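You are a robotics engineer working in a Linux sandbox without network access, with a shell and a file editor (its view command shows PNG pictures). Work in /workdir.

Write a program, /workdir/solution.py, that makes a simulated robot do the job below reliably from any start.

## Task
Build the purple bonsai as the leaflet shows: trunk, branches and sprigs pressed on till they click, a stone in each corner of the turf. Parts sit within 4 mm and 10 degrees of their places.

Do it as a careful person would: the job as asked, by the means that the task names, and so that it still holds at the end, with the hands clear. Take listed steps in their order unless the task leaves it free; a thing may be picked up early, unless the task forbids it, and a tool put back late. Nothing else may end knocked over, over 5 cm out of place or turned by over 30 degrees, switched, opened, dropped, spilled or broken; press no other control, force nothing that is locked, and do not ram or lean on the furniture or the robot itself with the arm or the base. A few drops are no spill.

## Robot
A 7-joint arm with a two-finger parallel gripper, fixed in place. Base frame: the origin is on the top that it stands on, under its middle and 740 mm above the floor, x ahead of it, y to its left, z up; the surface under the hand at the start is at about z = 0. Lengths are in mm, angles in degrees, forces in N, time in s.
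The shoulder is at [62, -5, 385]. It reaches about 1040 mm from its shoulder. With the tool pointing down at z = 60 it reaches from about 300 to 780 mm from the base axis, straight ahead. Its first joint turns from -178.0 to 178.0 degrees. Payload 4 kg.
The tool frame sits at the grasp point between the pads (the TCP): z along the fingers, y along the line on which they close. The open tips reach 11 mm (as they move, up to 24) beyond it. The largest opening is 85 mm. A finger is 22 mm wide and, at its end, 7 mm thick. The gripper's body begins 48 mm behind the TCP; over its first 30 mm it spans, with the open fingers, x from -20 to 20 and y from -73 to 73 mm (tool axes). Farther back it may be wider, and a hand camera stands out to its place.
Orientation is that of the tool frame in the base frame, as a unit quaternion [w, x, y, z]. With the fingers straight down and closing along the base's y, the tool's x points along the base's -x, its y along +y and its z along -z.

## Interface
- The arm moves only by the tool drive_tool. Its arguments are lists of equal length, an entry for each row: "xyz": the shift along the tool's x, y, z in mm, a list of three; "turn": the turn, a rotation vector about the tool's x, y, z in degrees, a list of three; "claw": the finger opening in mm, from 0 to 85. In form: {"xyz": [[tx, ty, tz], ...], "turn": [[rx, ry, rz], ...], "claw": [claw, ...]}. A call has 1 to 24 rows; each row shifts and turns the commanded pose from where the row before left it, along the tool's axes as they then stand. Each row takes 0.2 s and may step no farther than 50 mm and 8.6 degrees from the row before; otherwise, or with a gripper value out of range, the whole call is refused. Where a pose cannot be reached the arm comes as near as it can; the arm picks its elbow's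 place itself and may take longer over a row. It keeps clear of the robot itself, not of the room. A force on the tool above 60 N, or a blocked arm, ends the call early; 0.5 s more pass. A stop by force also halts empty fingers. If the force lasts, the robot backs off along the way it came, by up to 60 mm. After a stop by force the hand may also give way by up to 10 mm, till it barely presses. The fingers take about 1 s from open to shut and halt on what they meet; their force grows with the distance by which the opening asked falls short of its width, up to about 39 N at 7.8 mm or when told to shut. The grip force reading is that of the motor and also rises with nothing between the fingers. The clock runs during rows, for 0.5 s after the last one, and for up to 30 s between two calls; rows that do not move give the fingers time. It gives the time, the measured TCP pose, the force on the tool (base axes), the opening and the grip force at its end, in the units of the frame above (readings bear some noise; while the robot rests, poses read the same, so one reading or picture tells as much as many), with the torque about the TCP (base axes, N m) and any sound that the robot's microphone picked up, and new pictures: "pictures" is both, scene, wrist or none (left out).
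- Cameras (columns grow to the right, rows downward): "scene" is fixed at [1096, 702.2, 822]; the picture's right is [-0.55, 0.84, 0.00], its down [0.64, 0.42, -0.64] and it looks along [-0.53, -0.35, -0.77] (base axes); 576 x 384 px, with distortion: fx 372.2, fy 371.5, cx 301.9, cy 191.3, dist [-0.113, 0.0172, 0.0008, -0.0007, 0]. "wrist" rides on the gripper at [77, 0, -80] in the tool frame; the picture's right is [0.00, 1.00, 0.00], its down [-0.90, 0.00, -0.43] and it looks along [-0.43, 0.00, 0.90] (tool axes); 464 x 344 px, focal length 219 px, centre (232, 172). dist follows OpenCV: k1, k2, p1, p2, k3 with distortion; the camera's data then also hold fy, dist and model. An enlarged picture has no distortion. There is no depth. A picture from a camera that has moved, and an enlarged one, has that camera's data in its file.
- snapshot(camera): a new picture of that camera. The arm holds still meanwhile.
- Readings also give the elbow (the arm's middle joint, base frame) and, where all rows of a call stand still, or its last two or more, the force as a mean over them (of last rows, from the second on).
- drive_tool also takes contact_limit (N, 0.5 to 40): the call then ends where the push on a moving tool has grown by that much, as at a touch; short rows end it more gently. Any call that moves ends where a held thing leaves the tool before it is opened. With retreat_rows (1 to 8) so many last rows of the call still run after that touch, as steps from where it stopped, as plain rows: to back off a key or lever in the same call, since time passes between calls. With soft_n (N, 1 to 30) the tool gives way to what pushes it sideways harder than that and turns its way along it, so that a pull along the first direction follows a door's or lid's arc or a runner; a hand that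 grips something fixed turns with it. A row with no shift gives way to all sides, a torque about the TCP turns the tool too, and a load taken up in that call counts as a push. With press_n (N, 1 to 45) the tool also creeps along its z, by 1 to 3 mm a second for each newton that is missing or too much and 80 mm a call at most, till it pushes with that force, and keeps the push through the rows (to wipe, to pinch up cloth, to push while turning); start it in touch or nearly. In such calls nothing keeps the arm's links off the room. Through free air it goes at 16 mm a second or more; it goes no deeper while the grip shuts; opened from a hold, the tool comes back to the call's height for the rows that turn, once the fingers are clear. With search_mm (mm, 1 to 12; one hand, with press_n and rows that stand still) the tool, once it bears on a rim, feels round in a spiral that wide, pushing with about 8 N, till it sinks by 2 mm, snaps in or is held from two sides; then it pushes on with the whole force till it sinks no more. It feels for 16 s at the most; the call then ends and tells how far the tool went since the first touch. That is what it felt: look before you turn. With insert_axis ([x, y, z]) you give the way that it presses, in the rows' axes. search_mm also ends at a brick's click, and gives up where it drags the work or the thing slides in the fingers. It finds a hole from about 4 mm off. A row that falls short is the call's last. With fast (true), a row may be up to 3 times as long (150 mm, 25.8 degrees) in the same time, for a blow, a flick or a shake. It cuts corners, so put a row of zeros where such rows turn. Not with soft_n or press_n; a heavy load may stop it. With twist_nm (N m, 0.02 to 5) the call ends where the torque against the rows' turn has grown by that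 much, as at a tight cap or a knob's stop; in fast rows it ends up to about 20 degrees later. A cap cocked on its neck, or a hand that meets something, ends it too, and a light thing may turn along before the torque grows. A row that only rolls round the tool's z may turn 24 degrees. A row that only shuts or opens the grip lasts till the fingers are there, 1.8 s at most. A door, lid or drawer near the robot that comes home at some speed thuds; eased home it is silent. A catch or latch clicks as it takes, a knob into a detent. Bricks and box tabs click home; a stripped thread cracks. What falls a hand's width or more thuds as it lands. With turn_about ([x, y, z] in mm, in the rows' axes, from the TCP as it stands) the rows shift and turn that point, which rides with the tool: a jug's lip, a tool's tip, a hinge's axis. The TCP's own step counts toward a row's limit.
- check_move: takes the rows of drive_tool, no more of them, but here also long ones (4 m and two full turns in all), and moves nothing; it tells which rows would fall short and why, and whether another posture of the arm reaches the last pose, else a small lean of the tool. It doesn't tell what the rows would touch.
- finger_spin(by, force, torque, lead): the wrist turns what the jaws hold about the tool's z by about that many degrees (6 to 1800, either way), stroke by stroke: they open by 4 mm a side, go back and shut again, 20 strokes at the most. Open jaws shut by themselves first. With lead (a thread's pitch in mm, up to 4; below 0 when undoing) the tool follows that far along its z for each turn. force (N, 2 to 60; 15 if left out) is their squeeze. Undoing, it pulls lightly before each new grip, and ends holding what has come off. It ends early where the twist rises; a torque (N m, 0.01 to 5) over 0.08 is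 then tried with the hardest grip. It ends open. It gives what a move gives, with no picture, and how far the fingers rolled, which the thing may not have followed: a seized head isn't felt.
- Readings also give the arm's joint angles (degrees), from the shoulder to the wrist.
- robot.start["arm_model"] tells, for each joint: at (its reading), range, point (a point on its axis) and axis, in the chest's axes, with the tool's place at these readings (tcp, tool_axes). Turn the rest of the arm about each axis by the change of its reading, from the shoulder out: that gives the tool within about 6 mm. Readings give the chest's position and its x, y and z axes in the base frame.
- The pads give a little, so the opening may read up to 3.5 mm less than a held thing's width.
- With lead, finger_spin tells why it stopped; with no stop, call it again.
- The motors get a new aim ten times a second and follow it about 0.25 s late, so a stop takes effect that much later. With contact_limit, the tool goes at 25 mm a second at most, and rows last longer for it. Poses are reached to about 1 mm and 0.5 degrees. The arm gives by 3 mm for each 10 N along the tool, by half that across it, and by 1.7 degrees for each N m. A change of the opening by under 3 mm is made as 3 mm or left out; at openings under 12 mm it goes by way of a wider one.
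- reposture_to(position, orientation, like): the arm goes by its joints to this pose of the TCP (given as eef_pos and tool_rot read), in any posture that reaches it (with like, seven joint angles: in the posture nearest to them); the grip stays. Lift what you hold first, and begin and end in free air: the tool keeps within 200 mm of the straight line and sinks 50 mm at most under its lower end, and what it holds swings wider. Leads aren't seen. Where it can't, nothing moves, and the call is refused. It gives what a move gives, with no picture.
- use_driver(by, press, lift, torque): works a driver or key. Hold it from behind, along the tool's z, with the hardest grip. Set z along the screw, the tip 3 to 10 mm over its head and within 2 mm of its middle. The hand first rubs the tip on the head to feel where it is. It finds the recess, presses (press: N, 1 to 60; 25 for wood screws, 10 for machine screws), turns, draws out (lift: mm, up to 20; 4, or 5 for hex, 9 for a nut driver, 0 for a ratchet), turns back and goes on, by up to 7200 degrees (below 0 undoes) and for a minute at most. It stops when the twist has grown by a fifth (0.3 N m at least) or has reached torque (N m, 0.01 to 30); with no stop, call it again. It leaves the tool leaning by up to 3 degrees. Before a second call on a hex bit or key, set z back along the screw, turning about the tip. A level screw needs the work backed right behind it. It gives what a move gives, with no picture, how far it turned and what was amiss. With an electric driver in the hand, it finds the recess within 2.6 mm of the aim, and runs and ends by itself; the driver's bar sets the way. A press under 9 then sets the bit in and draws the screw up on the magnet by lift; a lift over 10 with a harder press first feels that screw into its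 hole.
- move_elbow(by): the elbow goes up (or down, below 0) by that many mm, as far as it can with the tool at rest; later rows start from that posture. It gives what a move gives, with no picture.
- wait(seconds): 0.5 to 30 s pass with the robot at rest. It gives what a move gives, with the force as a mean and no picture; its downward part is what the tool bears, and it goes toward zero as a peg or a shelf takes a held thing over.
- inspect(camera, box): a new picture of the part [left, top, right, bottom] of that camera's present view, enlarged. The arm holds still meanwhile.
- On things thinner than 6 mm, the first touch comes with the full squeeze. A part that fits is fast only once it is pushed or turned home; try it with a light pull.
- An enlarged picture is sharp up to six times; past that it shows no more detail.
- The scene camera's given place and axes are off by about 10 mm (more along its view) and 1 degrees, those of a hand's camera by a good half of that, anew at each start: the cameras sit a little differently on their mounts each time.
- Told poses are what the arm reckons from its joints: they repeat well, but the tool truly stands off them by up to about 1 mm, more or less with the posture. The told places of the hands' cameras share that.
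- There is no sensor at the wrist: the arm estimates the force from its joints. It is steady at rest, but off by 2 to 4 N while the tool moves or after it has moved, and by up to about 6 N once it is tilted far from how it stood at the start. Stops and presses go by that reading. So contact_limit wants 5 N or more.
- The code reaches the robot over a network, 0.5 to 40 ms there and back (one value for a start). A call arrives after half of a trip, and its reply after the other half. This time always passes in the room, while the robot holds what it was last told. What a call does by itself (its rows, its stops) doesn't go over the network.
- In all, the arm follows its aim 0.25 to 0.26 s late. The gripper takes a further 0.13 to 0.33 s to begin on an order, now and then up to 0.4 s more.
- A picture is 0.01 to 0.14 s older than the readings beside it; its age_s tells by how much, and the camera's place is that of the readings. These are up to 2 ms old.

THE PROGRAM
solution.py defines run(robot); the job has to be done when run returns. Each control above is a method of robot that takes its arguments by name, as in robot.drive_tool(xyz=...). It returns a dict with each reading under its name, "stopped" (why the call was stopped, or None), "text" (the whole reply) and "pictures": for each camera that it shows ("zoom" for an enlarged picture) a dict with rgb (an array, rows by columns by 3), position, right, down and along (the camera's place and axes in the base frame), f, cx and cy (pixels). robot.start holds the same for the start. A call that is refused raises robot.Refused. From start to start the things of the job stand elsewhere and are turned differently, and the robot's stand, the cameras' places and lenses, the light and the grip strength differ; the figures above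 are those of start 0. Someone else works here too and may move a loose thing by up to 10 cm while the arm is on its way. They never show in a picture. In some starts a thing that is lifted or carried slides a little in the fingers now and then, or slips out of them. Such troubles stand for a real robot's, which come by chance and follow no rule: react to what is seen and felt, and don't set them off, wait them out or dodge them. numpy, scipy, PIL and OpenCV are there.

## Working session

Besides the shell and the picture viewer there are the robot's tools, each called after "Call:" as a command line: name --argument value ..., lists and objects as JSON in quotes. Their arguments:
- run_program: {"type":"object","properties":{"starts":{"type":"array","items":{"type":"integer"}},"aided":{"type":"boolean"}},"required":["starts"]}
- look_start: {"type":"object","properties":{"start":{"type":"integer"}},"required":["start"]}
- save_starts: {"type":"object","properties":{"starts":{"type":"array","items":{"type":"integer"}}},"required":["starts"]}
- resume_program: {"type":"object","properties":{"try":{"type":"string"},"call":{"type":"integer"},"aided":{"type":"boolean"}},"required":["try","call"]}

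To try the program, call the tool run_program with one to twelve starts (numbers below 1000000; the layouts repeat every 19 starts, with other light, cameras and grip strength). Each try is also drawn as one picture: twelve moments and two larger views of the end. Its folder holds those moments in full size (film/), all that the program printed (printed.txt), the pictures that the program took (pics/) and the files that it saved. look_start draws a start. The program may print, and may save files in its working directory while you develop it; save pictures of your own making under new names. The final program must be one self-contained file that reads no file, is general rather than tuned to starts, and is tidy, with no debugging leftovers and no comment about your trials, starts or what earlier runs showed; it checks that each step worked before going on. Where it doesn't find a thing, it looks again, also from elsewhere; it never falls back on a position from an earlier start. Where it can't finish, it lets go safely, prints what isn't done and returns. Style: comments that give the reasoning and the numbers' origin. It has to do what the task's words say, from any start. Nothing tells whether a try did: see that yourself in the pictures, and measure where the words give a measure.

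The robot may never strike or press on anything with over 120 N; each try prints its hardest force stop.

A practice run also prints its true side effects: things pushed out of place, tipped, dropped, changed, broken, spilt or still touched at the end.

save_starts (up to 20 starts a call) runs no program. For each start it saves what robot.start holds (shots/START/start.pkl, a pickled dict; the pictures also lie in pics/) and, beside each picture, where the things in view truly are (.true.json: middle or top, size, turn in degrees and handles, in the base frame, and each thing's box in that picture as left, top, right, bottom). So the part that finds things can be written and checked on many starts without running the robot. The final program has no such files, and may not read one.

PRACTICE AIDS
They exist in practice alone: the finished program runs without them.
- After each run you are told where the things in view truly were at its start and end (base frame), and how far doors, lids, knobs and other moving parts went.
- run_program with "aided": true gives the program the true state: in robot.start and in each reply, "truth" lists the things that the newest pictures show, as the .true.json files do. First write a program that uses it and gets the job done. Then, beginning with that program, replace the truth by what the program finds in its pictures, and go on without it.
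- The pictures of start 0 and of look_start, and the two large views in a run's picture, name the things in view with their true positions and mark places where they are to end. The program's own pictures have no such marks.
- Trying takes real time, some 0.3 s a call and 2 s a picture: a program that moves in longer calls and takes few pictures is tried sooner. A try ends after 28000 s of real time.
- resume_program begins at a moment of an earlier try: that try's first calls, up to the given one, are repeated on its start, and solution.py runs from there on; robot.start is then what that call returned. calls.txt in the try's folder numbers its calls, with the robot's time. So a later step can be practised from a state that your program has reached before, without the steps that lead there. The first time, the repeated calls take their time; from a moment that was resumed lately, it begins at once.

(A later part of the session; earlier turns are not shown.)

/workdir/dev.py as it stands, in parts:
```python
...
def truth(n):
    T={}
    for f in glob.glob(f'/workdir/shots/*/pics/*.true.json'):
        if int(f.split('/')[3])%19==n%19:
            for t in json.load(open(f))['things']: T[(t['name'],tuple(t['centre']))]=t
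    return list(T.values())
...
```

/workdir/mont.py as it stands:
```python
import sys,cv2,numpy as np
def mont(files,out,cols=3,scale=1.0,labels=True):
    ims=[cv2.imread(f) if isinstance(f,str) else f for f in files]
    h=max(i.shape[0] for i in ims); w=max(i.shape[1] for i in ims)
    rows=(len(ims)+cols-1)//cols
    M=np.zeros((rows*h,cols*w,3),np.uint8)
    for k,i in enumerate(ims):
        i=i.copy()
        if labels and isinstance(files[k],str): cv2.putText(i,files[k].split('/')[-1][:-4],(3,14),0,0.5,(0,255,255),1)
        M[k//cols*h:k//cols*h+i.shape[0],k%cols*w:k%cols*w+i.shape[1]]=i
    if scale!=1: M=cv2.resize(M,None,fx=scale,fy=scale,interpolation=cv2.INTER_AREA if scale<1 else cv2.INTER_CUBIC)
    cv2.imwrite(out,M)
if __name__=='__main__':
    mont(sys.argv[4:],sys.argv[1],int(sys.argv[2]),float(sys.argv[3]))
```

```bash
cd /workdir && cat src/30_hand.py src/39_limbs.py src/40_parts.py
```

```text
# ---------------------------------------------------------------- the gripper

def tip_depth(opening):
    """How far the fingertips reach beyond the TCP: they ride on 57 mm links, from 11 mm when open to 24 when shut."""
    return np.sqrt(57.15 ** 2 - (opening / 2 - 5.5) ** 2) - 32.55


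@lru_cache(None)
def hand_boxes(opening):
    """The hand as boxes (low corner, high corner) in the tool frame, measured in pictures of it. Pads come first."""
    h, t = opening / 2, tip_depth(opening)
    finger = [[(-11, h, t - 38), (11, h + 6.5, t)],  # pad
              [(-8, h + 6.5, t - 38), (8, h + 14, t - 6)],  # the finger behind it
              [(-19.5, h, t - 56), (19.5, h + 17, t - 38)],  # inner knuckle
              [(-14, h + 17, t - 56), (14, h + 33, t - 39)],  # outer knuckle
              [(-20, h, -95), (20, max(h + 33, 66), t - 56)]]  # linkage
    boxes = []
    for low, high in finger:
        boxes += [[low, high], [(low[0], -high[1], low[2]), (high[0], -low[1], high[2])]]
    boxes += [[(-20, -43, -95), (20, 43, -48)],  # palm
              [(-32, -40, -100), (32, 40, -62)],  # housing
              [(-38, -38, -250), (38, 38, -92)],  # wrist
              [(-57, -19, -122), (-36, 19, -80)],  # box on the wrist's back
              [(36, -20, -125), (101, 20, -74)],  # hand camera and its bracket
              [(30, -47, -178), (82, 47, -125)]]  # the arm's own camera housing
    return np.array(boxes, float)


@lru_cache(None)
def hand_corners(opening):
    return np.vstack([block(*box.T) for box in hand_boxes(opening)])


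def hand_body(opening):
    """The fingers and the palm as the hand camera sees them: they hide a little more than their boxes."""
    solids = [block(*zip(low - 1, high + 1)) for low, high in hand_boxes(round(opening))[:8]]
    solids.append(block((-20, 26), (-85, 85), (-56, -46)))
    return Body(Shape([("hidden", corners) for corners in solids]), np.eye(4), held=True)


def robot_body(kin, q, opening):
    """The whole robot as the scene camera sees it, with room for that camera's own error."""
    tool, points, _ = kin.chain(q)
    ball = np.vstack([drum(0, 0, -45, 45, 40, count=8), ring([0, 0, 0], 60, 8)])
    joints = [[60, 0, 140], points[1], points[3], points[5], tool[:3, 3] - 220 * tool[:3, 2]]
    solids = [np.vstack([ball + a, ball + b]) for a, b in zip(joints, joints[1:])]
    solids += [apply(tool, block(*zip(low - 3, high + 3))) for low, high in hand_boxes(round(opening))]
    solids += [block((-97, 123), (-135, 220), (50, 104)), drum(-55, 175, 100, 600, 35, count=8)]
    return Body(Shape([("hidden", corners) for corners in solids]), np.eye(4))


def gap_to_balls(tools, opening, balls, boxes=slice(None), most=40.0):
    """For each tool pose, the least distance (up to `most`) from the hand's boxes to the balls (x, y, z, radius)."""
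    gaps = np.full(len(tools), most)
    low, high = hand_boxes(opening)[boxes].astype(np.float32).transpose(1, 0, 2)
    for first in range(0, len(tools), 256):
        some = tools[first:first + 256]
        local = apply(inv(some), balls[:, :3]).astype(np.float32)
        roomy = (most + balls[:, 3:]).astype(np.float32)
        which, ball = np.nonzero(np.all((local > low.min(0) - roomy) & (local < high.max(0) + roomy), -1))
        points, least = local[which, ball], np.full(len(which), np.inf, np.float32)
        for a, b in zip(low, high):
            outside = np.maximum(np.maximum(a - points, points - b), 0)
            least = np.minimum(least, np.einsum("nk,nk->n", outside, outside))
        np.minimum.at(gaps, first + which, np.sqrt(least) - balls[ball, 3])
    return gaps


# ---------------------------------------------------------------- the parts
# All sizes were measured on the parts, by fitting these shapes to enlarged pictures from several sides; the places
# on the planter are those of the leaflet's view from above. A part's origin is the mouth of its socket, z is up.

# The limbs of the black parts, as chains of balls (x, y, z, radius).
TRUNK_LIMBS = [
    [(-3.4, -1.3, 41.5, 12.8), (-4.1, 2.3, 48.9, 12.3), (-3.1, 4.9, 56.5, 11.7), (-0.3, 5.3, 64.2, 11.1),
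     (3, 3.3, 71.7, 10.4), (4.7, 0.2, 79.4, 9.6), (5.2, -2.8, 87.3, 9.1), (6.4, -5.1, 95.3, 8.9),
     (4.5, -6.3, 103.1, 8.5), (2.3, -6.7, 111.8, 8.3), (1.3, -7.6, 120.5, 7.8), (-0.4, -8.1, 128.8, 7.4),
     (0, -9.4, 136.2, 6.4), (-0.3, -10.3, 143.8, 5), (-0.5, -11.2, 153.1, 4.4), (0.6, -12.8, 162.2, 3.9)],
    [(-2, 3, 59.7, 9.8), (6.8, 1.3, 59.8, 9.1), (15.5, 0, 60.1, 8.4), (24.1, -0.4, 61.6, 7.7),
     (32.7, -0.3, 63.8, 6.7), (40.9, 1.1, 67.3, 4.7), (48.7, 2.7, 71.5, 2.4)],
    [(0.1, 11, 63.1, 10.5), (2.1, 15.4, 69.1, 9.2), (2.5, 20.2, 75.1, 8.2), (0.8, 26, 80.2, 7.5),
     (-1.4, 32.7, 83.7, 7.1), (-2.3, 39, 88, 6.6), (-2.4, 45.3, 92.8, 6.1)],
    [(-5.5, -4.5, 41.4, 12.2), (-13.7, -2.5, 41.7, 10.7), (-21.8, -0.4, 41.9, 9.2), (-30.6, 0.8, 44.4, 7.5),
     (-38.6, 1.9, 48.7, 5.6)]]
LONG_LIMBS = [
    [(-5.4, -1.1, 21.3, 5.3), (1.6, -0.4, 26, 5.9), (9.1, -0.8, 30.5, 6.4), (17.7, -0.8, 33.8, 6.4),
     (26.6, 0, 35, 6.3), (34.7, -0.1, 36.3, 6.3), (43.3, -0.6, 35.1, 5.7), (51.9, -1.5, 33.4, 5.4),
     (59.7, -1.2, 30.9, 5.8), (68.2, -1.5, 28.9, 5.7), (77.8, -2.6, 28, 5.6), (87.4, -0.7, 27.3, 5.1),
     (95.2, -0.6, 29.8, 4.7), (101.2, 1.2, 34.3, 4.4)],
    [(41.3, 3.7, 34.3, 2.9), (45, 10.5, 35.7, 4), (49.9, 16.7, 37.7, 5), (53, 23.6, 40, 4.4),
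     (55, 29.4, 44.1, 3.4), (58.2, 34.5, 49.3, 2.8)],
    [(41.4, -2.3, 35.9, 4.2), (43.8, -9.4, 37.8, 4.3), (45.7, -17, 40.8, 4.3), (47.7, -23.3, 45.1, 3.5),
     (50.5, -29.9, 49.5, 3.2), (52.1, -35.7, 55.5, 3.4)]]
SHORT_LIMBS = [
    [(-0.2, -5, 24.5, 5.4), (6.1, -2.1, 28.6, 5.7), (13, -0.5, 32, 6), (21.1, -0.6, 33.4, 6.2),
     (30.5, -0.2, 32.2, 6.5), (39.7, -1, 31.4, 6.6), (47.5, -1.9, 28.7, 5.5), (56.1, -1.9, 27.7, 5),
     (64.4, -1.3, 24.7, 5), (73.5, -1, 23.9, 4.5), (80.3, -0.5, 27, 4.4), (85.1, 0.7, 33, 3.7)],
    [(33.2, -5.3, 32.6, 3.6), (33.8, -12.9, 35.2, 3.9), (34, -19.3, 38.7, 4.2), (37.4, -26.7, 42.7, 3.5),
     (40.2, -33, 48.7, 2.6)],
    [(32.5, 3.5, 32.4, 3.1), (33.1, 9.7, 35.9, 4.2), (36.2, 15.3, 39.2, 4.7), (38.5, 22.2, 43.3, 3.9),
     (40.6, 29.3, 47.8, 3.1), (42.8, 35.8, 53, 3.4)]]
FORKED_LIMBS = [
    [(-3.4, 3.7, 21.2, 6), (2.4, 0.8, 26.4, 6.4), (8.9, -0.6, 30.4, 6.6), (17.7, -1.7, 32.6, 6.4),
     (26.4, -1.3, 32.2, 5.9), (34.7, -2.1, 31.1, 5.9), (43.9, -2.3, 29.8, 5.4), (53.3, -2, 28.2, 4.9),
     (61.6, -0.7, 26.4, 4.4), (68.3, 1.2, 28.3, 4), (73, -1.5, 35.1, 3.5)],
    [(25.1, -10.5, 35.9, 4.2), (25.3, -15.8, 39, 4.8), (26.9, -22.9, 44.8, 4.1), (29.4, -29.4, 50, 3.6),
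     (32, -34.3, 56.2, 3.3)],
    [(19.6, -3.3, 33.8, 5.2), (21.4, 4.8, 34.9, 4.3), (23.2, 12.6, 35.9, 3.7), (24.1, 19.7, 39.6, 3.5),
     (25.5, 25.3, 45.7, 3.7), (27.7, 30.5, 52.9, 3.9)]]

PIN_LENGTH, PEG_LENGTH = 11.5, 13.0
ALL_ROUND = np.arange(0, 360, 15.0)


def drum_balls(x, y, low, high, radius):
    """Balls (x, y, z, radius) that fill an upright cylinder, for collision checks."""
    r = min(radius, (high - low) / 2, max(0.42 * radius, 4.0))
    levels = np.linspace(low + r, high - r, int((high - low - 2 * r) / r) + 2)
    count = int(np.ceil(2 * np.pi * (radius - r) / r)) if radius - r > 2 else 0
    if count == 0:
        return np.array([[x, y, z, radius] for z in np.clip(levels, low + radius / 2, high - radius / 2)])
    middles = np.vstack([ring([x, y, z], radius - r, count) for z in levels] + [[x, y, low + r], [x, y, high - r]])
    return np.column_stack([middles, np.full(len(middles), r)])


def chain_balls(chain, spacing=4.0):
    chain = np.asarray(chain, float)
    along = np.r_[0, np.cumsum(norm(np.diff(chain[:, :3], axis=0)))]
    at = np.linspace(0, along[-1], int(along[-1] / spacing) + 2)
    return np.column_stack([np.interp(at, along, column) for column in chain.T])


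def loop_balls(corners, radius, spacing):
    return chain_balls([(*corner, radius) for corner in (*corners, corners[0])], spacing)


def placed_balls(T, balls):
    return np.column_stack([apply(T, balls[:, :3]), balls[:, 3]])


def grips_on(middle, axis, width, cost, rounds=ALL_ROUND, leans=ALL_ROUND, depths=(7, 14)):
    """Ways to pinch a cylinder: the closing line turned round its axis, the fingers leant about that line (at 0
    they point against the axis), their tips so deep past the middle. Rows of (tool pose, width, cost)."""
    axis = unit(axis)
    first = frame_zy(-axis, EY if abs(axis[1]) < 0.9 else EX)
    return [(pose(middle, rot(axis * turn) @ first @ rot([0, lean, 0])) @ pose([0, 0, depth - tip_depth(width)]), width,
             cost + 0.3 * (depth == min(depths))) for turn in rounds for lean in leans for depth in depths]


class Kind:
    """A sort of part: its look, its bulk, and how to hold it. `firm` grips serve to put it in its place,
    `loose` ones only to lay it down another way."""

    def __init__(self, name, shape, balls, firm=(), loose=(), spare=12, pins=()):
        self.name, self.shape, self.balls, self.spare, self.pins = name, shape, np.vstack(balls), spare, pins
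        self.firm, self.loose = firm, loose
        self.middle = (self.balls[:, :3].min(0) + self.balls[:, :3].max(0)) / 2
        self.reach = np.max(norm(self.balls[:, :3] - self.middle) + self.balls[:, 3])

    @cached_property
    def grips(self):
        """The grips that really pinch the part, and whose hand clears it when coming in `spare` mm wider."""
        tools, widths, costs = (np.array(column) for column in zip(*self.firm, *self.loose))
        # Limbs are bent and knotty: the pads meet whatever stands out most between them.
        x, y, z = apply(inv(tools), self.balls[:, :3]).transpose(2, 0, 1)
        tip = tip_depth(widths)[:, None]
        aside = np.hypot(np.maximum(np.abs(x) - 11, 0), np.maximum(np.abs(z - tip + 19) - 19, 0))
        between_pads = (aside < self.balls[:, 3]) & (np.abs(y) < widths[:, None] / 2 + 8)
        bulge = np.sqrt(np.maximum(self.balls[:, 3] ** 2 - aside ** 2, 0))
        high, low = np.where(between_pads, y + bulge, -99).max(1), np.where(between_pads, y - bulge, 99).min(1)
        knotty = high - low - widths
        tools = tools @ pose(np.outer((high + low) / 2 * (knotty > 1), EY))
        free = knotty < 6
        widths = widths + 3 * np.ceil(np.maximum(knotty - 1, 0) / 3)
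        for width in np.unique(widths[free]):
            rows = free & (widths == width)
            gaps = [gap_to_balls(tools[rows], width, self.balls, slice(2, None), most=5) + 1]
            gaps += [gap_to_balls(tools[rows] @ pose([0, 0, -back]), width + self.spare, self.balls, most=5)
                     for back in (0, 15, 30, 50)]
            free[rows] = np.min(gaps, 0) > 2.5
        return dict(tool=tools[free], width=widths[free], cost=(costs + 0.2 * np.maximum(knotty, 0))[free],
                    firm=(np.arange(len(free)) < len(self.firm))[free])

    @cached_property
    def rests(self):
        """The poses in which it lies safely on a level top at z = 0, its middle over the origin: the faces of its
        hull that have the centre of mass well inside."""
        corners = np.vstack([c for _, c in self.shape.pieces(np.array([1e4, 0, 0]))] if self.shape.limbs else self.balls[:, :3])
        centre = np.average(self.balls[:, :3], 0, self.balls[:, 3] ** 2)
        rests = []
        for plane in ConvexHull(corners).equations:
            T = pose(axes=frame_zy(-plane[:3], unit([0.31, 0.83, 0.47])).T)
            points = apply(T, corners - centre)
            feet = points[points[:, 2] < points[:, 2].min() + 0.5, :2]
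            inside = -ConvexHull(feet, qhull_options="QJ").equations[:, 2].max() if len(feet) > 3 else 0
            if inside > 1.2 and -points[:, 2].min() < 42 and all(angle_between(T[2, :3], other[2, :3]) > 10 for other in rests):
                rests.append(shifted(T, np.r_[-apply(T, self.middle)[:2], -apply(T, corners)[:, 2].min()]))
        return rests


def twig_solids(x, y, z):
    """A twig's end: a black cup with its top at z, and the green pin on it."""
    return [("green", drum(x, y, z, z + PIN_LENGTH, 2.35, count=16)), ("black", drum(x, y, z - 7.8, z, 4.35, 5.75, 16))]


def twig_balls(x, y, z):
    return np.vstack([chain_balls([(x, y, z, 2.4), (x, y, z + PIN_LENGTH - 2, 2.4)], 3), [x, y, z - 3.5, 6]])


def limb_grips(chain, nodes, cost, coarse):
    chain, angles = np.array(chain, float), ALL_ROUND[::2 if coarse else 1]
    return [grip for k in nodes for grip in grips_on(
        chain[k, :3], chain[k + 1, :3] - chain[k - 1, :3], round(2 * chain[k, 3]), cost, angles, angles, (6,) if coarse else (7, 14))]


def branch_kind(name, colour, limbs, pins):
    """Held by its socket, a branch takes the press straight along the peg."""
    solids = [(colour, drum(0, 0, 0, 10.2, 10.37)), ("black", drum(0, 0, 10.2, 25, 10.15))]
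    balls = [drum_balls(0, 0, 0, 25, 10.3)] + [chain_balls(limb) for limb in limbs] + [twig_balls(*pin) for pin in pins]
    loose = limb_grips(limbs[0], (3, 7), 0.5, True) + limb_grips(limbs[1], (3,), 1, True) + limb_grips(limbs[2], (3,), 1, True)
    return Kind(name, Shape(solids + [s for pin in pins for s in twig_solids(*pin)], limbs), balls,
                grips_on([0, 0, 15], UP, 21, 0), loose, pins=pins)


# The tops of the trunk's collars, with the heading of the branch that goes on each; and its own pin.
STUBS = {"red": ((-40, 0, 62), 180), "yellow": ((42, 0, 82), 0), "blue": ((-2, 42, 102), 90)}
TRUNK_TIP = (0, -12, 166)


def trunk_kind():
    solids = [("black", drum(0, 0, 0, 39, 15.5))] + twig_solids(*TRUNK_TIP)
    balls = [drum_balls(0, 0, 0, 39, 15.5), twig_balls(*TRUNK_TIP)] + [chain_balls(limb) for limb in TRUNK_LIMBS]
    loose = limb_grips(TRUNK_LIMBS[0], (13,), 1, True)
    for colour, ((x, y, z), _) in STUBS.items():
        solids += [(colour, drum(x, y, z - 7.9, z, 10.45)), ("black", drum(x, y, z - 12.9, z - 7.9, 7.5, 10.05)),
                   ("hidden", block((x - 4.3, x + 4.3), (y - 4.3, y + 4.3), (z, z + PEG_LENGTH)))]  # mirrors its surroundings
        balls += [drum_balls(x, y, z - 10, z, 10.45), drum_balls(x, y, z, z + PEG_LENGTH, 5)]
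        loose += grips_on([x, y, z - 4], UP, 21, 1, ALL_ROUND[::2], ALL_ROUND[::2], (6,))
    firm = grips_on([0, 0, 24], UP, 31, 0) + limb_grips(TRUNK_LIMBS[0], (7, 10), 0.6, False)
    return Kind("trunk", Shape(solids, TRUNK_LIMBS), balls, firm, loose, pins=[TRUNK_TIP])


CROWN = np.array([0, 0, 43.0])  # the middle of a sprig's crown, which is 42 mm thick and 36 mm long


def sprig_shape(squeeze=1.0):
    """The smooth stem is what can be measured; the ragged crown only hides it. A grip flattens both (along y)."""
    crown = np.vstack([ring([0, 0, z], radius, 16) for z, radius in ((21, 12), (28, 22), (43, 26), (58, 21), (65, 9))])
    return Shape([("lilac", drum(0, 0, 0, 24, 5.9) * [1, squeeze, 1]), ("hidden", crown)])


def sprig_kind():
    # Only a stem that leans toward the hand camera is seen past the crown.
    firm = [(tool, width, cost + 2.0 * np.clip(1 + tool[2, 0] / 0.4, 0, 1) + 1.0 * (tool[2, 2] > 0.1))
            for tool, width, cost in grips_on(CROWN, UP, 42, 0, depths=(10, 16))]
    return Kind("sprig", sprig_shape(), [drum_balls(0, 0, 24, 60, 21.5), drum_balls(0, 0, 0, 26, 6)], firm,
                grips_on([0, 0, 8], UP, 12, 1, depths=(8,)), spare=14)


def stone_kind():
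    levels = ((0, 0.5), (3, 0.8), (7, 0.98), (12, 1), (17, 0.8), (20, 0.5))
    solid = np.vstack([ring([0, 0, 0], scale, 16) * [18, 13.5, 0] + [0, 0, z] for z, scale in levels])
    balls = [[x, y, 10, 10] for x in (-7, 0, 7) for y in (-3.3, 3.3)]
    grips = [grip for axis, width, cost in ((EX, 27, 0), (EY, 35, 0.7)) for grip in grips_on(
        [0, 0, 10], axis, width, cost, (-10, 0, 10, 170, 180, 190), depths=(3, 5.5))]
    # From above; tilted pads would roll it a little.
    firm = [(tool, width, cost + 0.5 * (abs(tool[2, 1]) > 0.1)) for tool, width, cost in grips if tool[2, 2] < -0.65]
    return Kind("stone", Shape([("white", solid)]), [balls], firm)


def rounded(a, b, radius, z):
    """The outline of a level rectangle with half sides a and b and round corners."""
    return np.vstack([[sx * (a - radius), sy * (b - radius), z] + radius * heading(np.arange(0, 91, 15.0) + 90 * quarter)
                      for quarter, (sx, sy) in enumerate([(1, 1), (-1, 1), (-1, -1), (1, -1)])])


# The planter's origin is the middle of its foot; its label faces -y, and the peg stands 10 mm left of the middle.
TURF, RIM = 56.0, 73.7
TRUNK_SEAT = pose([-10, 0, 64.6])
STONE_PLACES = [pose([x, y, TURF]) for x in (-74, 74) for y in (-34, 34)]


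def planter_kind():
    lip = np.vstack([rounded(113, 68.1, 12.6, RIM), rounded(114.7, 69.8, 14.3, RIM - 1.7), rounded(114.7, 69.8, 14.3, 58.4)])
    pot = np.vstack([rounded(108, 63, 14, 58.4), rounded(100, 55, 14, 0)])
    shape = Shape([("white", lip), ("hidden", pot), ("grey", drum(-10, 0, 64.4, 64.6, 19.2))])
    walls = [loop_balls(rounded(110.4, 65.4, 10, RIM - 4.5), 4.6, 5), loop_balls(rounded(108.5, 63.5, 10, 60), 6.3, 8)]
    return Kind("planter", shape, walls + [drum_balls(-10, 0, 52, 64.6, 19.2), drum_balls(-10, 0, 64, 82, 7.5)])


PLANTER, STONE, TRUNK, SPRIG = planter_kind(), stone_kind(), trunk_kind(), sprig_kind()
BRANCHES = {
    "red": branch_kind("long branch", "red", LONG_LIMBS, [(100, 0, 44), (57, 34, 56), (52, -34, 62)]),
    "yellow": branch_kind("short branch", "yellow", SHORT_LIMBS, [(84, 0, 42), (40, -34, 54), (42, 34, 60)]),
    "blue": branch_kind("forked branch", "blue", FORKED_LIMBS, [(72, 0, 44), (26, 31, 58), (30, -31, 62)])}


class Part(Body):
    def __init__(self, kind, at, play=(4, 4, 4, 6, 6, 6)):
        super().__init__(kind.shape, at, play, pivot=kind.middle)
        self.kind = kind

    @property
    def middle(self):
        return apply(self.pose, self.kind.middle)

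    @property
    def balls(self):
        return placed_balls(self.pose, self.kind.balls)
```

```bash
cd /workdir && cat src/50_plan.py src/60_arm.py src/70_find.py; cat dev.py
```

```text
# ---------------------------------------------------------------- keeping clear and planning

class Trouble(Exception):
    """A step did not work as planned."""


def faces(corners):
    """The planes (outward normal, offset) of a convex block."""
    return np.unique(ConvexHull(corners).equations.round(4), axis=0).astype(np.float32)


# The robot's own stand, measured in pictures: the plate, the foot under it, the pole and the arm's column.
STAND_BLOCKS = [faces(block((-97, 123), (-135, 220), (50, 104))), faces(drum(0, 0, -10, 60, 115, count=8)),
                faces(drum(-55, 175, 100, 1500, 45, count=8))]
STAND_BALLS = loop_balls([(-89, -127, 96), (115, -127, 96), (115, 212, 96), (-89, 212, 96)], 8, 16)
COLUMN = faces(drum(60, 0, 100, 440, 62, count=8))
TABLE_TOP = np.array([[0, 0, 1, 0]], np.float32)


class Obstacles:
    """What the robot has to keep clear of: convex blocks and balls. Gaps are told up to FAR."""

    FAR = 40.0

    def __init__(self, blocks, balls):
        self.blocks, self.balls = blocks, np.vstack(balls)
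        self.tree = cKDTree(self.balls[:, :3])

    def block_gap(self, points, radii=0.0, blocks=None):
        """The least gap of each group of balls (groups x balls x 3) to the blocks."""
        points = points.astype(np.float32)
        gaps = np.full(len(points), self.FAR)
        middle = points.mean(1)
        size = norm(points - middle[:, None]).max(1) + np.max(radii)
        for planes in blocks or self.blocks + [COLUMN]:
            near = (middle @ planes[:, :3].T + planes[:, 3]).max(1) < size + self.FAR
            outside = np.full(points[near].shape[:2], -np.inf, np.float32)
            for plane in planes:
                np.maximum(outside, points[near] @ plane[:3] + plane[3], outside)
            gaps[near] = np.minimum(gaps[near], (outside - radii).min(1))
        return gaps

    def ball_gap(self, points, radii):
        distance, nearest = self.tree.query(points, 3, distance_upper_bound=self.FAR + np.max(radii) + 10)
        return np.minimum(((distance - np.r_[self.balls[:, 3], 0][nearest]).min(-1) - radii).min(1), self.FAR)

    def hand_gap(self, tools, opening, most=FAR):
        near = self.balls[cKDTree(tools[:, :3, 3] - 110 * tools[:, :3, 2]).query(self.balls[:, :3])[0] < 170 + most]
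        return np.minimum(self.block_gap(apply(tools, hand_corners(opening))), gap_to_balls(tools, opening, near, most=most))

    def load_gap(self, tools, load):
        points = apply(tools, load[:, :3])
        return np.minimum(self.block_gap(points, load[:, 3]), self.ball_gap(points, load[:, 3]))

    def arm_gap(self, kin, q):
        """The links, about 95 mm thick, as rows of balls."""
        tools, points, _ = kin.chain(q)
        shoulder, elbow, wrist, flange = points[:, 1], points[:, 3], points[:, 5], tools[:, :3, 3] - 255 * tools[:, :3, 2]
        upper = shoulder[:, None] + np.linspace(0.4, 1, 5)[:, None] * (elbow - shoulder)[:, None]
        fore = np.concatenate([elbow[:, None] + np.linspace(0.15, 1, 6)[:, None] * (wrist - elbow)[:, None], flange[:, None]], 1)
        return np.minimum.reduce([self.block_gap(upper, 55, self.blocks), self.block_gap(fore, 52), self.ball_gap(fore, 52)])


JOINT_WEIGHT = np.array([1.0, 1.0, 0.6, 0.8, 0.5, 0.6, 0.25])  # about how far each joint swings the hand
SWIVELS = (0, -25, 25, -55, 55)


def short_of(value, wish):
    """0 where a value is as good as wished, rising to 1 as it falls to nothing."""
    return np.clip(1 - value / wish, 0, None)


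def best_postures(kin, obstacles, stations, near):
    """For tool poses that follow each other on short straight ways (stations x ways x 4 x 4): the cost of each way
    (inf where the arm cannot go it) and the best posture at its first station."""
    q = np.stack([kin.postures(station, SWIVELS) for station in stations])
    slack = kin.slack(q).min(0)
    fine = (slack > 3) & (np.abs(q - q[0]).max((0, 3)) < 50)
    cost = np.full(fine.shape, np.inf)
    if fine.any():
        ways = q[:, fine]
        gap_left = np.min([obstacles.arm_gap(kin, postures) for postures in ways[:2]], 0)
        # A straight wrist or elbow makes small moves of the tool into large ones of the joints.
        bent = short_of(np.abs(ways[..., 5]).min(0), 25) + short_of(ways[..., 3].min(0), 25)
        cost[fine] = np.where(gap_left > 4, 2 * short_of(slack[fine], 15) + 2 * short_of(gap_left, 30) + 2 * bent
                              + np.abs(ways[0] - near) @ JOINT_WEIGHT / 300, np.inf)
    cost += np.tile(np.abs(SWIVELS), 2) / 120
    best = cost.argmin(1)
    rows = np.arange(len(best))
    return cost[rows, best], q[0, rows, best]


BACK_OFF, LIFT = 70.0, 40.0  # the open hand comes and goes along its fingers; the full hand goes up and down


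def rate_grips(kin, obstacles, tools, widths, spare, near):
    """The cost of taking or leaving a thing with the hand at each of these poses, and the postures there."""
    clear = np.full(len(tools), 8.0)
    for width in np.unique(widths):
        for back, up, opening in ([(0, 0, width), (0, 0, width + spare)] + [(b, 0, width + spare) for b in (20, 45, BACK_OFF)]
                                  + [(0, u, width) for u in (15, LIFT)]):
            rows = np.nonzero((widths == width) & (clear > 1.2))[0]
            moved = shifted(tools[rows] @ pose([0, 0, -back]), up * UP)
            over_table = apply(moved, hand_corners(opening))[..., 2].min(1, initial=99) > 1.2
            clear[rows[~over_table]] = 0
            if over_table.any():
                rows = rows[over_table]
                clear[rows] = np.minimum(clear[rows], obstacles.hand_gap(moved[over_table], opening, 8) - 0.04 * (back + up))
    cost, q = np.full(len(tools), np.inf), np.zeros((len(tools), 7))
    rows = clear > 1.2
    if rows.any():
        at = tools[rows]
        cost[rows], q[rows] = best_postures(kin, obstacles, [at, at @ pose([0, 0, -BACK_OFF]), shifted(at, LIFT * UP)], near)
    return cost + 4 * short_of(clear, 7) ** 2, q


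def find_route(kin, obstacles, start, goal, opening, load=None, allowed=None):
    """Postures to go through, joint by joint, or None. Tries the shortest ways through a cloud of raised postures
    and checks only those. `allowed` says where the tool may be."""

    def gaps(q):
        tools = kin.forward(q)
        found = np.minimum(obstacles.hand_gap(tools, opening, 25), obstacles.arm_gap(kin, q))
        found = found if load is None else np.minimum(found, obstacles.load_gap(tools, load))
        return (found if allowed is None else np.where(allowed(tools[:, :3, 3]), found, -1)), tools[:, :3, 3]

    end_gaps, ends = gaps(np.array([start, goal]))

    def free(q):
        """20 mm to spare, except near an end that is itself closer than that to something."""
        found, places = gaps(q)
        return found > np.minimum(20, (end_gaps - 1.5 + 0.12 * norm(places[:, None] - ends)).min(1))

    def way_is_free(a, b):
        steps = int(np.abs(b - a) @ JOINT_WEIGHT / 1.8) + 3
        return free(np.linspace(a, b, steps)).all()

    if way_is_free(start, goal):
        return [goal]
    random = np.random.default_rng(0)
    for count, scatter in ((50, 10), (200, 30)):
        share = np.r_[np.zeros(count // 4), np.ones(count // 4), random.random(count // 2)]
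        cloud = start + share[:, None] * (goal - start)
        cloud += random.normal(0, scatter, cloud.shape) * (0.15 + 4 * share * (1 - share))[:, None]
        tools = kin.forward(cloud) @ pose(np.outer(random.uniform(0, 80, len(cloud)), -UP))
        cloud = kin.refine(shifted(tools, np.outer(random.uniform(0, 10 * scatter + 130, len(cloud)), UP)), cloud, 4)[0]
        nodes = np.vstack([start, goal, cloud[free(cloud) & (kin.slack(cloud) > 4)]])
        length = norm((nodes[:, None] - nodes) * JOINT_WEIGHT) + 12
        length[0, 1] = length[1, 0] = 0  # no link
        known = set()
        for _ in range(3 * count):
            before = dijkstra(length, indices=1, return_predecessors=True)[1]
            if before[0] < 0:
                break
            route = [0]
            while route[-1] != 1:
                route.append(before[route[-1]])
            for a, b in zip(route, route[1:]):
                if (a, b) not in known and not way_is_free(nodes[a], nodes[b]):
                    length[a, b] = length[b, a] = 0
                    break
                known.add((a, b))
            else:
                return list(nodes[route[1:]])
    return None


# ---------------------------------------------------------------- driving the arm

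class Arm:
    """The robot's controls, with what has to be remembered between calls."""

    def __init__(self, robot):
        self.robot, self.reading = robot, robot.start
        self.kin = Kinematics(robot.start)
        self.aim = self.tool  # rows count from the commanded pose, not from the measured one
        self.claw = float(robot.start["grip_width"])
        self.mount = NOMINAL_MOUNT
        self.scene = View(robot.start["pictures"]["scene"], robot_body(self.kin, self.joints, self.opening))
        self.wrist = robot.start["pictures"]["wrist"]
        self.settled = True

    @property
    def tool(self):
        w, x, y, z = self.reading["tool_rot"]
        return pose(self.reading["eef_pos"], Rotation.from_quat([x, y, z, w]).as_matrix())

    @property
    def joints(self):
        return np.array(self.reading["joint angles"], float)

    @property
    def opening(self):
        return float(self.reading["grip_width"])

    def call(self, control, **arguments):
        try:
            self.reading = getattr(self.robot, control)(**arguments)
        except self.robot.Refused as refusal:
            raise Trouble(f"{control} was refused: {refusal}") from None
        self.settled = False
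        log(control, {k: v for k, v in arguments.items() if k not in ("xyz", "turn", "claw", "like", "orientation", "position")}, "->", brief(self.reading))  # DEV
        return self.reading["stopped"]

    def drive(self, poses, **options):
        """Rows through these poses. Returns why the call was stopped, or None."""
        steps = inv(np.array([self.aim, *poses[:-1]])) @ np.array(poses)
        stopped = self.call("drive_tool", xyz=steps[:, :3, 3].tolist(), turn=rotvec(steps[:, :3, :3]).tolist(),
                            claw=[self.claw] * len(poses), **options)
        self.aim = self.tool if stopped or "press_n" in options or gap(self.tool, poses[-1])[0] > 6 else poses[-1]
        return stopped

    def line(self, target, step=25.0, **options):
        """Straight to a pose, ending with a still row in which the arm catches up."""
        distance, angle = gap(self.aim, target)
        count = int(np.clip(np.ceil(max(distance / step, angle / 6)), 1, 23))
        return self.drive([between(self.aim, target, k / count) for k in range(1, count + 1)] + [target], **options)

    def glide(self, target, step=25.0):
        """A straight move that should meet nothing."""
        stopped = self.line(target, step)
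        if stopped or gap(self.tool, target)[0] > 6:
            raise Trouble(f"a straight move fell short ({stopped})")
        self.settled = True

    def grip(self, opening):
        self.claw = float(np.clip(opening, 0, 85))
        self.drive([self.aim])

    def rest(self):
        if not self.settled:
            self.call("wait", seconds=0.5)
            self.settled = True

    def follow(self, route):
        """Goes through postures, in hops short enough for the robot to take them joint by joint as planned."""
        for goal in route:
            start = self.joints
            hops = int(max(np.abs(goal - start) @ JOINT_WEIGHT / 110, np.abs(goal - start).max() / 120)) + 1
            for share in np.arange(1, hops + 1) / hops:
                self.hop(start + share * (goal - start))

    def hop(self, q, splits=2):
        target = self.kin.forward(q)
        x, y, z, w = Rotation.from_matrix(target[:3, :3]).as_quat().tolist()
        try:
            stopped = self.call("reposture_to", position=target[:3, 3].tolist(), orientation=[w, x, y, z], like=q.tolist())
        except Trouble:
            if splits == 0:
                raise
            self.hop((self.joints + q) / 2, splits - 1)
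            return self.hop(q, splits - 1)
        log("   dq", (self.joints - q).round())  # DEV
        self.aim = self.tool if stopped else target
        if stopped:
            raise Trouble(f"the arm was stopped on its way ({stopped})")

    def camera(self):
        """The hand camera as it stands, without a new picture."""
        return View(self.wrist, hand_body(self.opening), self.tool, self.mount)

    def look(self, at=None, radius=None, camera="wrist"):
        """A new picture: the whole view, or enlarged to show a ball of this radius round a point."""
        self.rest()
        whole = self.camera() if camera == "wrist" else self.scene
        if at is None or not whole.shows(at):
            picture = self.robot.snapshot(camera=camera)["pictures"][camera]
        else:
            middle, depth = whole.project(at)
            share = np.clip(2 * radius * whole.focal[1] / depth / whole.size[1], 1 / 6, 1)
            corner = np.clip(middle - share * whole.size / 2, 0, (1 - share) * whole.size)
            picture = self.robot.inspect(camera=camera, box=[*corner.tolist(), *(corner + share * whole.size).tolist()])["pictures"]["zoom"]
        if camera == "wrist":
            view = View(picture, whole.screen, self.tool, self.mount)
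        else:
            view = View(picture, robot_body(self.kin, self.joints, self.opening))
            view.pose = self.scene.pose
        keep(view, picture, self)  # DEV
        return view


# ---------------------------------------------------------------- finding things
# A thing is first found by probes, points that should (weight > 0) or should not show a colour; then its outline is fitted.

def probe_score(poses, probes, views):
    return sum(weight * view.probe(colour, apply(poses, points)).mean(-1) for view in views for colour, points, weight in probes)


def climb(poses, rate, play, pivot=np.zeros(3), seeds=8, rounds=7, tries=50):
    """Betters the best of these poses by ever smaller random steps. Returns poses and scores, the best first."""
    random = np.random.default_rng(0)
    scores = np.concatenate([rate(poses[k:k + 4000]) for k in range(0, len(poses), 4000)])
    poses = poses[np.argsort(-scores)[:seeds]]
    for k in range(rounds):
        six = random.normal(size=(len(poses), tries, 6)) * play * 0.7 ** k
        six[:, 0] = 0
        turns = rot(six[..., 3:].reshape(-1, 3)).reshape(len(poses), tries, 3, 3) @ poses[:, None, :3, :3]
        tried = pose(apply(poses, pivot)[:, None] + six[..., :3] - turns @ pivot, turns)
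        scores = rate(tried.reshape(-1, 4, 4)).reshape(len(poses), tries)
        poses, scores = tried[np.arange(len(poses)), scores.argmax(1)], scores.max(1)
    order = np.argsort(-scores)
    return poses[order], scores[order]


def level_poses(places, turn_step):
    """Upright poses at each of these places, turned every way."""
    turns = axis_turns(UP, np.arange(0, 360, turn_step))
    return pose(np.reshape(places, (-1, 1, 3)), turns).reshape(-1, 4, 4)


def around(place, reach, step):
    ticks = np.arange(-reach, reach + 1, step)
    return place + block(ticks, ticks, [0])


def sheet(across, up):
    """Points on the leaflet, which leans back. Its origin is the middle of its lower edge; it faces -y."""
    return block(across, [0], up) @ np.array([EX, EY, heading(90, LEAFLET_SLOPE)])


LEAFLET_WIDTH, LEAFLET_HEIGHT, LEAFLET_SLOPE = 408.0, 318.0, 73.0
LEAFLET = Shape([("white", sheet((-LEAFLET_WIDTH / 2, LEAFLET_WIDTH / 2), (0, LEAFLET_HEIGHT)))])
# The leaflet stands square to the table, so it also tells where the table's front edge and the wall are.
FRONT_EDGE, WALL = -470.0, 230.0
LEAFLET_PROBES = [("white", sheet(np.linspace(-190, 190, 9), np.linspace(14, 304, 7)), 1.0),
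                  ("white", np.vstack([sheet((-220, 220), np.linspace(0, 318, 7)), sheet(np.linspace(-204, 204, 9), (-16, 334))]), -0.7),
                  ("wood", block(np.linspace(-450, 450, 13), FRONT_EDGE + np.array([10, 30, 60]), [0]), 0.5),
                  ("wood", block(np.linspace(-450, 450, 13), FRONT_EDGE - np.array([10, 30, 60]), [0]), -0.5)]
PLANTER_PROBES = [("green", block(np.linspace(-88, 88, 8), (-42, -26, 26, 42), [60]), 1.0),
                  ("white", np.vstack([block(np.linspace(-100, 100, 9), (-65.5, 65.5), [RIM]), block((-110.5, 110.5), (-40, 0, 40), [RIM])]), 1.0),
                  ("green", rounded(125, 80, 20, RIM), -0.5)]
DISC_PROBES = [("green", block((-25, -21, -17), (-6, 0, 6), [64.6]), -1.0), ("green", block((17, 21, 25), (-6, 0, 6), [62]), 1.0)]


def find_planter(views):
    """Near one of the largest green patches. Its two ends are not told apart yet."""
    places = [place * [1, 1, 0] for view in views for place in view.on_level(view.blobs("green", 60)[0][:4], 60)
              if 200 < norm(place[:2]) < 1000]
    if not places:
        return None
    poses, scores = climb(level_poses([around(place, 30, 15) for place in places], 12),
                          lambda T: probe_score(T, PLANTER_PROBES, views), np.array([10, 10, 0, 0, 0, 6]), seeds=16, rounds=9)
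    return poses[0] if scores[0] > 1.2 else None


def find_leaflet(views, planter):
    """It stands within 400 mm of the planter and faces it."""
    poses = level_poses(around(planter[:3, 3] * [1, 1, 0], 400, 40), 8)
    seen_from_it = apply(inv(poses), planter[:3, 3])
    poses = poses[(seen_from_it[:, 1] < -60) & (seen_from_it[:, 1] > FRONT_EDGE)]
    poses, scores = climb(poses, lambda T: probe_score(T, LEAFLET_PROBES, views), np.array([25, 25, 0, 0, 0, 4]), seeds=16, rounds=9)
    return poses[0] if scores[0] > 0.8 else None


# offline helpers
import sys,os,glob,pickle,json,time
src=''.join(open(f).read() for f in sorted(glob.glob('/workdir/src/*.py')))
exec(compile(src,'src','exec'),globals())
from mont import mont
np.set_printoptions(precision=2,suppress=True,linewidth=170)
def logview(p,mount=None,bias=0):
    if p['cam']=='scene': return View(p,Body(Shape([]),np.eye(4)))
    tool=shifted(told_camera(p)@inv(NOMINAL_MOUNT),-np.asarray(bias))
    return View(p,hand_body(p['grip']),tool,NOMINAL_MOUNT if mount is None else mount)
def draw(view,bodies,k=1,gamma=0.7,fitted=True):
    keep=view.pose,view.tool
    if fitted and hasattr(view,'fitted'):
        if view.tool is not None: view.tool=view.fitted@inv(view.pose)@view.tool
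        view.pose=view.fitted
    im=(255*(view.rgb[...,::-1]/255)**gamma).astype(np.uint8)
    im=cv2.resize(im,None,fx=k,fy=k,interpolation=cv2.INTER_CUBIC)
    o=outline(view,bodies,3)
    if o is not None:
        for u in view.project(o['point'])[0]:
            u=(u+.5)*k-.5; im[int(round(u[1])),int(round(u[0]))]=(255,255,0)
            if k>1: im[int(round(u[1])),int(round(u[0]))-1]=(255,255,0)
    view.pose,view.tool=keep
    return im
def six(M,N=None): 
    N=NOMINAL_MOUNT if N is None else N
    return np.r_[M[:3,3]-N[:3,3],rotvec(M[:3,:3]@N[:3,:3].T)]
def baviews(R,tags):
    ba=pickle.load(open('/workdir/tmp/ba.pkl','rb'))[R]
    L=[p for p in pickle.load(open(f'/workdir/runs/{R}/log.pkl','rb')) if p['cam']=='wrist']
    V=[]
    for p,C in zip(L,ba['cams']):
        if p['tag'] in tags: V.append(View(p,hand_body(p['grip']),C@inv(ba['mount']),ba['mount']))
    return V
def shapefit(make,theta,sigma,sets,reaches,extra=None,hand=hand_body,view_play=ARM_PLAY,verbose=True):
    """sets: list of (body,views[,others]); joint GN over theta, body poses, view jitter + dilation"""
    theta=np.array(theta,float); t0=theta.copy(); nt=len(theta); sigma=np.broadcast_to(sigma,theta.shape)
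    allv=[v for s in sets for v in s[1]]; cam0={id(v):(v.pose,v.tool) for v in allv}; jit={id(v):np.zeros(7) for v in allv}
    for reach in reaches:
        shape=make(theta); alts=[make(theta+0.05*np.eye(nt)[k]) for k in range(nt)]
        N=nt+6*len(sets)+7*len(allv); H=np.zeros((N,N)); g=np.zeros(N)
        H[range(nt),range(nt)]=sigma**-2.; g[:nt]=(t0-theta)/sigma**2
        if extra:
            e0=extra(theta); E=np.array([(extra(theta+0.05*np.eye(nt)[k])-e0)/0.05 for k in range(nt)]).T; H[:nt,:nt]+=E.T@E; g[:nt]-=E.T@e0
        c=nt+6*len(sets); errs=[]
        for si,s in enumerate(sets):
            b=s[0]; b.shape=shape; sl=slice(nt+6*si,nt+6*si+6); H[sl,sl]+=np.diag(b.play**-2.)
            for v in s[1]:
                pl=np.r_[view_play,0.4]; H[c:c+7,c:c+7]+=np.diag(pl**-2.); g[c:c+7]-=jit[id(v)]/pl**2
                o=measure_outline(v,[b]+(list(s[2]) if len(s)>2 else [])+[v.screen],reach)
                if o is not None:
                    o={k:x[o['body']==0] for k,x in o.items()}; T=b.placed(v); eye=apply(inv(T),v.pose[:3,3]); n=len(o['offset'])
                    def pts(sh):
                        P=[p[1] for p in sh.pieces(eye)]; st=np.cumsum([0]+[len(p) for p in P])[o['piece']]; P=np.vstack(P)
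                        return P[st+o['corners'][:,0]]*(1-o['share'][:,None])+P[st+o['corners'][:,1]]*o['share'][:,None]
                    if n:
                        p0=pts(shape); pull=o['pull']@T[:3,:3]; J=np.zeros((n,N))
                        for k in range(nt): J[:,k]=np.sum((pts(alts[k])-p0)*pull,1)/0.05
                        J[:,sl]=twist_rows(o,slice(None),T[:3,3],v.tool[:3,:3] if b.held else np.eye(3))
                        if not b.held: J[:,c:c+6]=-twist_rows(o,slice(None),v.pose[:3,3])
                        J[:,c+6]=1; e=o['offset']-jit[id(v)][6]; wd=np.maximum(.3*reach*o['scale'],.5); w=o['clear']/(1+(e/wd)**2)**2/np.maximum(wd,1)**2
                        H+=J.T@(J*w[:,None]); g+=J.T@(w*e); errs+=list((e/o['scale'])[o['clear']>.5])
                c+=7
        d=np.linalg.solve(H,g); theta+=d[:nt]; c=nt+6*len(sets)
        for si,s in enumerate(sets):
            s[0].pose=nudged(s[0].pose,d[nt+6*si:nt+6*si+6])
            for v in s[1]:
                jit[id(v)]+=d[c:c+7]; c+=7; C,Tl=cam0[id(v)]; v.pose=nudged(C,jit[id(v)])
                if Tl is not None: v.tool=v.pose@inv(C)@Tl
    if verbose: print('median err mm',np.median(np.abs(errs)),len(errs),'dil',np.mean([j[6] for j in jit.values()]),'jit',np.std([j[:6] for j in jit.values()],0))
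    for s in sets: s[0].shape=make(theta)
    return theta,np.sqrt(np.diag(np.linalg.inv(H)))[:nt]
def rect(v,T,xr,yr,res,grid=10,gamma=1):
    X,Y=np.meshgrid(np.arange(*xr,res),np.arange(yr[1],yr[0],-res)); P=np.stack([X,Y,0*X],-1)@T[:3,:3].T+T[:3,3]
    im=(255*(sample(v.rgb,v.project(P)[0],0)[...,::-1]/255)**gamma).astype(np.uint8).copy()
    if grid:
        for x in np.arange(np.ceil(xr[0]/grid)*grid,xr[1],grid): u=int((x-xr[0])/res); im[::2,u]=(255,255,0); cv2.putText(im,'%d'%x,(u,10),0,.33,(0,0,255))
        for y in np.arange(np.floor(yr[1]/grid)*grid,yr[0],-grid): u=int((yr[1]-y)/res); im[u,::2]=(255,255,0); cv2.putText(im,'%d'%y,(0,u),0,.33,(0,0,255))
    return im
def tri(views,pix):
    A=np.zeros((3,3)); b=np.zeros(3)
    for v,u in zip(views,pix):
        r=v.rays(np.array(u,float)); P=np.eye(3)-np.outer(r,r); A+=P; b+=P@v.pose[:3,3]
    X=np.linalg.solve(A,b); return X,[round(float(norm(v.project(X)[0]-u)),1) for v,u in zip(views,pix)]
def lines(im,view,pts,col=(0,255,255),closed=True,k=1):
    uv,z=view.project(np.array(pts,float))
    if (z>5).all(): cv2.polylines(im,[np.round(((uv+.5)*k-.5)*16).astype(np.int32)],closed,col,1,cv2.LINE_AA,4)

class FakeRobot:
    def __init__(s,start): s.start=start
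def start_arm(n): return Arm(FakeRobot(pickle.load(open(f'/workdir/shots/{n}/start.pkl','rb'))))
KIN=start_arm(0).kin
def truth(n):
    T={}
    for f in glob.glob(f'/workdir/shots/*/pics/*.true.json'):
        if int(f.split('/')[3])%19==n%19:
            for t in json.load(open(f))['things']: T[(t['name'],tuple(t['centre']))]=t
    return list(T.values())
def runviews(R,mount=None,only=None):
    R=glob.glob(f'/workdir/runs/{R}*')[0] if not R.startswith('/') else R
    M=pickle.load(open(R+'/views.pkl','rb')); F=sorted([f for f in glob.glob(R+'/pics/*.png') if int(os.path.basename(f).split('_')[0])>0],key=lambda f:int(os.path.basename(f).split('_')[0])); V=[]
    for k,(m,f) in enumerate(zip(M,F)):
        if only is not None and k+1 not in only: V.append(None); continue
        p=dict(m,rgb=cv2.imread(f)[...,::-1])
        if m['tool'] is None: v=View(p,robot_body(KIN,m['q'],m['opening'])); v.pose=m['pose']
        else: v=View(p,hand_body(m['opening']),m['tool'],inv(m['tool'])@m['pose'] if mount is None else mount)
        v.tag=m['tag']; v.number=k+1; v.meta=m; V.append(v)
    return V
```

```bash
cd /workdir && cat > tmp/m1.py <<'E'
import sys; sys.path.insert(0,'/workdir')
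from dev import *
ims=[cv2.imread(glob.glob(f'shots/{n}/pics/*scene.png')[0]) for n in (0,3,9,12,18,11)]
mont(ims,'tmp/m.png',2,1.25)
E
cat mont.py; python3 tmp/m1.py; ls runs; ls shots/0/pics; python3 -c "
from dev import *
for t in truth(0): print(t)
"
```

```text
import sys,cv2,numpy as np
def mont(files,out,cols=3,scale=1.0,labels=True):
    ims=[cv2.imread(f) if isinstance(f,str) else f for f in files]
    h=max(i.shape[0] for i in ims); w=max(i.shape[1] for i in ims)
    rows=(len(ims)+cols-1)//cols
    M=np.zeros((rows*h,cols*w,3),np.uint8)
    for k,i in enumerate(ims):
        i=i.copy()
        if labels and isinstance(files[k],str): cv2.putText(i,files[k].split('/')[-1][:-4],(3,14),0,0.5,(0,255,255),1)
        M[k//cols*h:k//cols*h+i.shape[0],k%cols*w:k%cols*w+i.shape[1]]=i
    if scale!=1: M=cv2.resize(M,None,fx=scale,fy=scale,interpolation=cv2.INTER_AREA if scale<1 else cv2.INTER_CUBIC)
    cv2.imwrite(out,M)
if __name__=='__main__':
    mont(sys.argv[4:],sys.argv[1],int(sys.argv[2]),float(sys.argv[3]))
002_start5
004_start0
005_start19
006_start0
006_start10
006_start18
006_start5
007_start0
000_scene.json
000_scene.png
000_scene.true.json
000_wrist.json
000_wrist.png
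000_wrist.true.json
{'name': 'tree planter', 'centre': [520.0, 240.0, 41.0], 'size': [230.0, 140.0, 82.0], 'yaw': 180.0, 'tilt': 0, 'foot_top_z': [0.0, 82.0], 'box': [248, 143, 308, 204]}
{'name': 'marble stone', 'centre': [475.0, 112.0, 10.0], 'size': [36.0, 27.0, 20.0], 'yaw': 51.0, 'tilt': 0, 'foot_top_z': [0.0, 21.0], 'box': [254, 156, 261, 164]}
{'name': 'marble stone', 'centre': [510.0, 390.0, 10.0], 'size': [36.0, 27.0, 20.0], 'yaw': -35.0, 'tilt': 0, 'foot_top_z': [0.0, 21.0], 'box': [311, 188, 321, 195]}
{'name': 'marble stone', 'centre': [563.0, 132.0, 10.0], 'size': [36.0, 27.0, 20.0], 'yaw': 49.0, 'tilt': 0, 'foot_top_z': [0.0, 21.0], 'box': [246, 173, 253, 181]}
{'name': 'marble stone', 'centre': [377.0, 359.0, 10.0], 'size': [36.0, 27.0, 20.0], 'yaw': -33.0, 'tilt': 0, 'foot_top_z': [0.0, 21.0], 'box': [320, 161, 328, 168]}
{'name': 'wrapped trunk', 'centre': [884.0, 372.0, 45.0], 'size': [103.0, 71.0, 178.0], 'yaw': -109.0, 'tilt': 91, 'foot_top_z': [-2.0, 92.0], 'box': [237, 251, 281, 285]}
{'name': 'long branch', 'centre': [885.0, 226.0, 50.0], 'size': [116.0, 80.0, 74.0], 'yaw': -174.0, 'tilt': 2, 'foot_top_z': [11.0, 89.0], 'box': [211, 232, 234, 260]}
{'name': 'short branch', 'centre': [598.0, 395.0, 26.0], 'size': [100.0, 80.0, 72.0], 'yaw': -100.0, 'tilt': 17, 'foot_top_z': [-25.0, 77.0], 'box': [296, 195, 320, 219]}
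{'name': 'forked branch', 'centre': [732.0, 135.0, 23.0], 'size': [74.0, 88.0, 74.0], 'yaw': 127.0, 'tilt': 70, 'foot_top_z': [-39.0, 85.0], 'box': [218, 195, 237, 219]}
{'name': 'round sprig', 'centre': [43.0, 350.0, 21.0], 'size': [44.0, 42.0, 60.0], 'yaw': 30.0, 'tilt': 90, 'foot_top_z': [0.0, 42.0], 'box': [348, 104, 363, 116]}
{'name': 'round sprig', 'centre': [343.0, 189.0, 21.0], 'size': [44.0, 42.0, 60.0], 'yaw': 171.0, 'tilt': 90, 'foot_top_z': [0.0, 42.0], 'box': [283, 137, 297, 149]}
{'name': 'round sprig', 'centre': [76.0, 444.0, 21.0], 'size': [44.0, 42.0, 60.0], 'yaw': -176.0, 'tilt': 90, 'foot_top_z': [0.0, 42.0], 'box': [366, 116, 381, 128]}
{'name': 'round sprig', 'centre': [358.0, 291.0, 21.0], 'size': [44.0, 42.0, 60.0], 'yaw': -80.0, 'tilt': 90, 'foot_top_z': [0.0, 42.0], 'box': [305, 146, 319, 160]}
{'name': 'round sprig', 'centre': [220.0, 317.0, 44.0], 'size': [44.0, 42.0, 60.0], 'yaw': 180.0, 'tilt': 0, 'foot_top_z': [14.0, 74.0], 'box': [326, 122, 338, 135]}
{'name': 'round sprig', 'centre': [379.0, 436.0, 21.0], 'size': [44.0, 42.0, 60.0], 'yaw': -139.0, 'tilt': 90, 'foot_top_z': [0.0, 42.0], 'box': [334, 164, 351, 176]}
{'name': 'round sprig', 'centre': [263.0, 455.0, 21.0], 'size': [44.0, 42.0, 60.0], 'yaw': 144.0, 'tilt': 90, 'foot_top_z': [0.0, 42.0], 'box': [353, 146, 366, 160]}
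```

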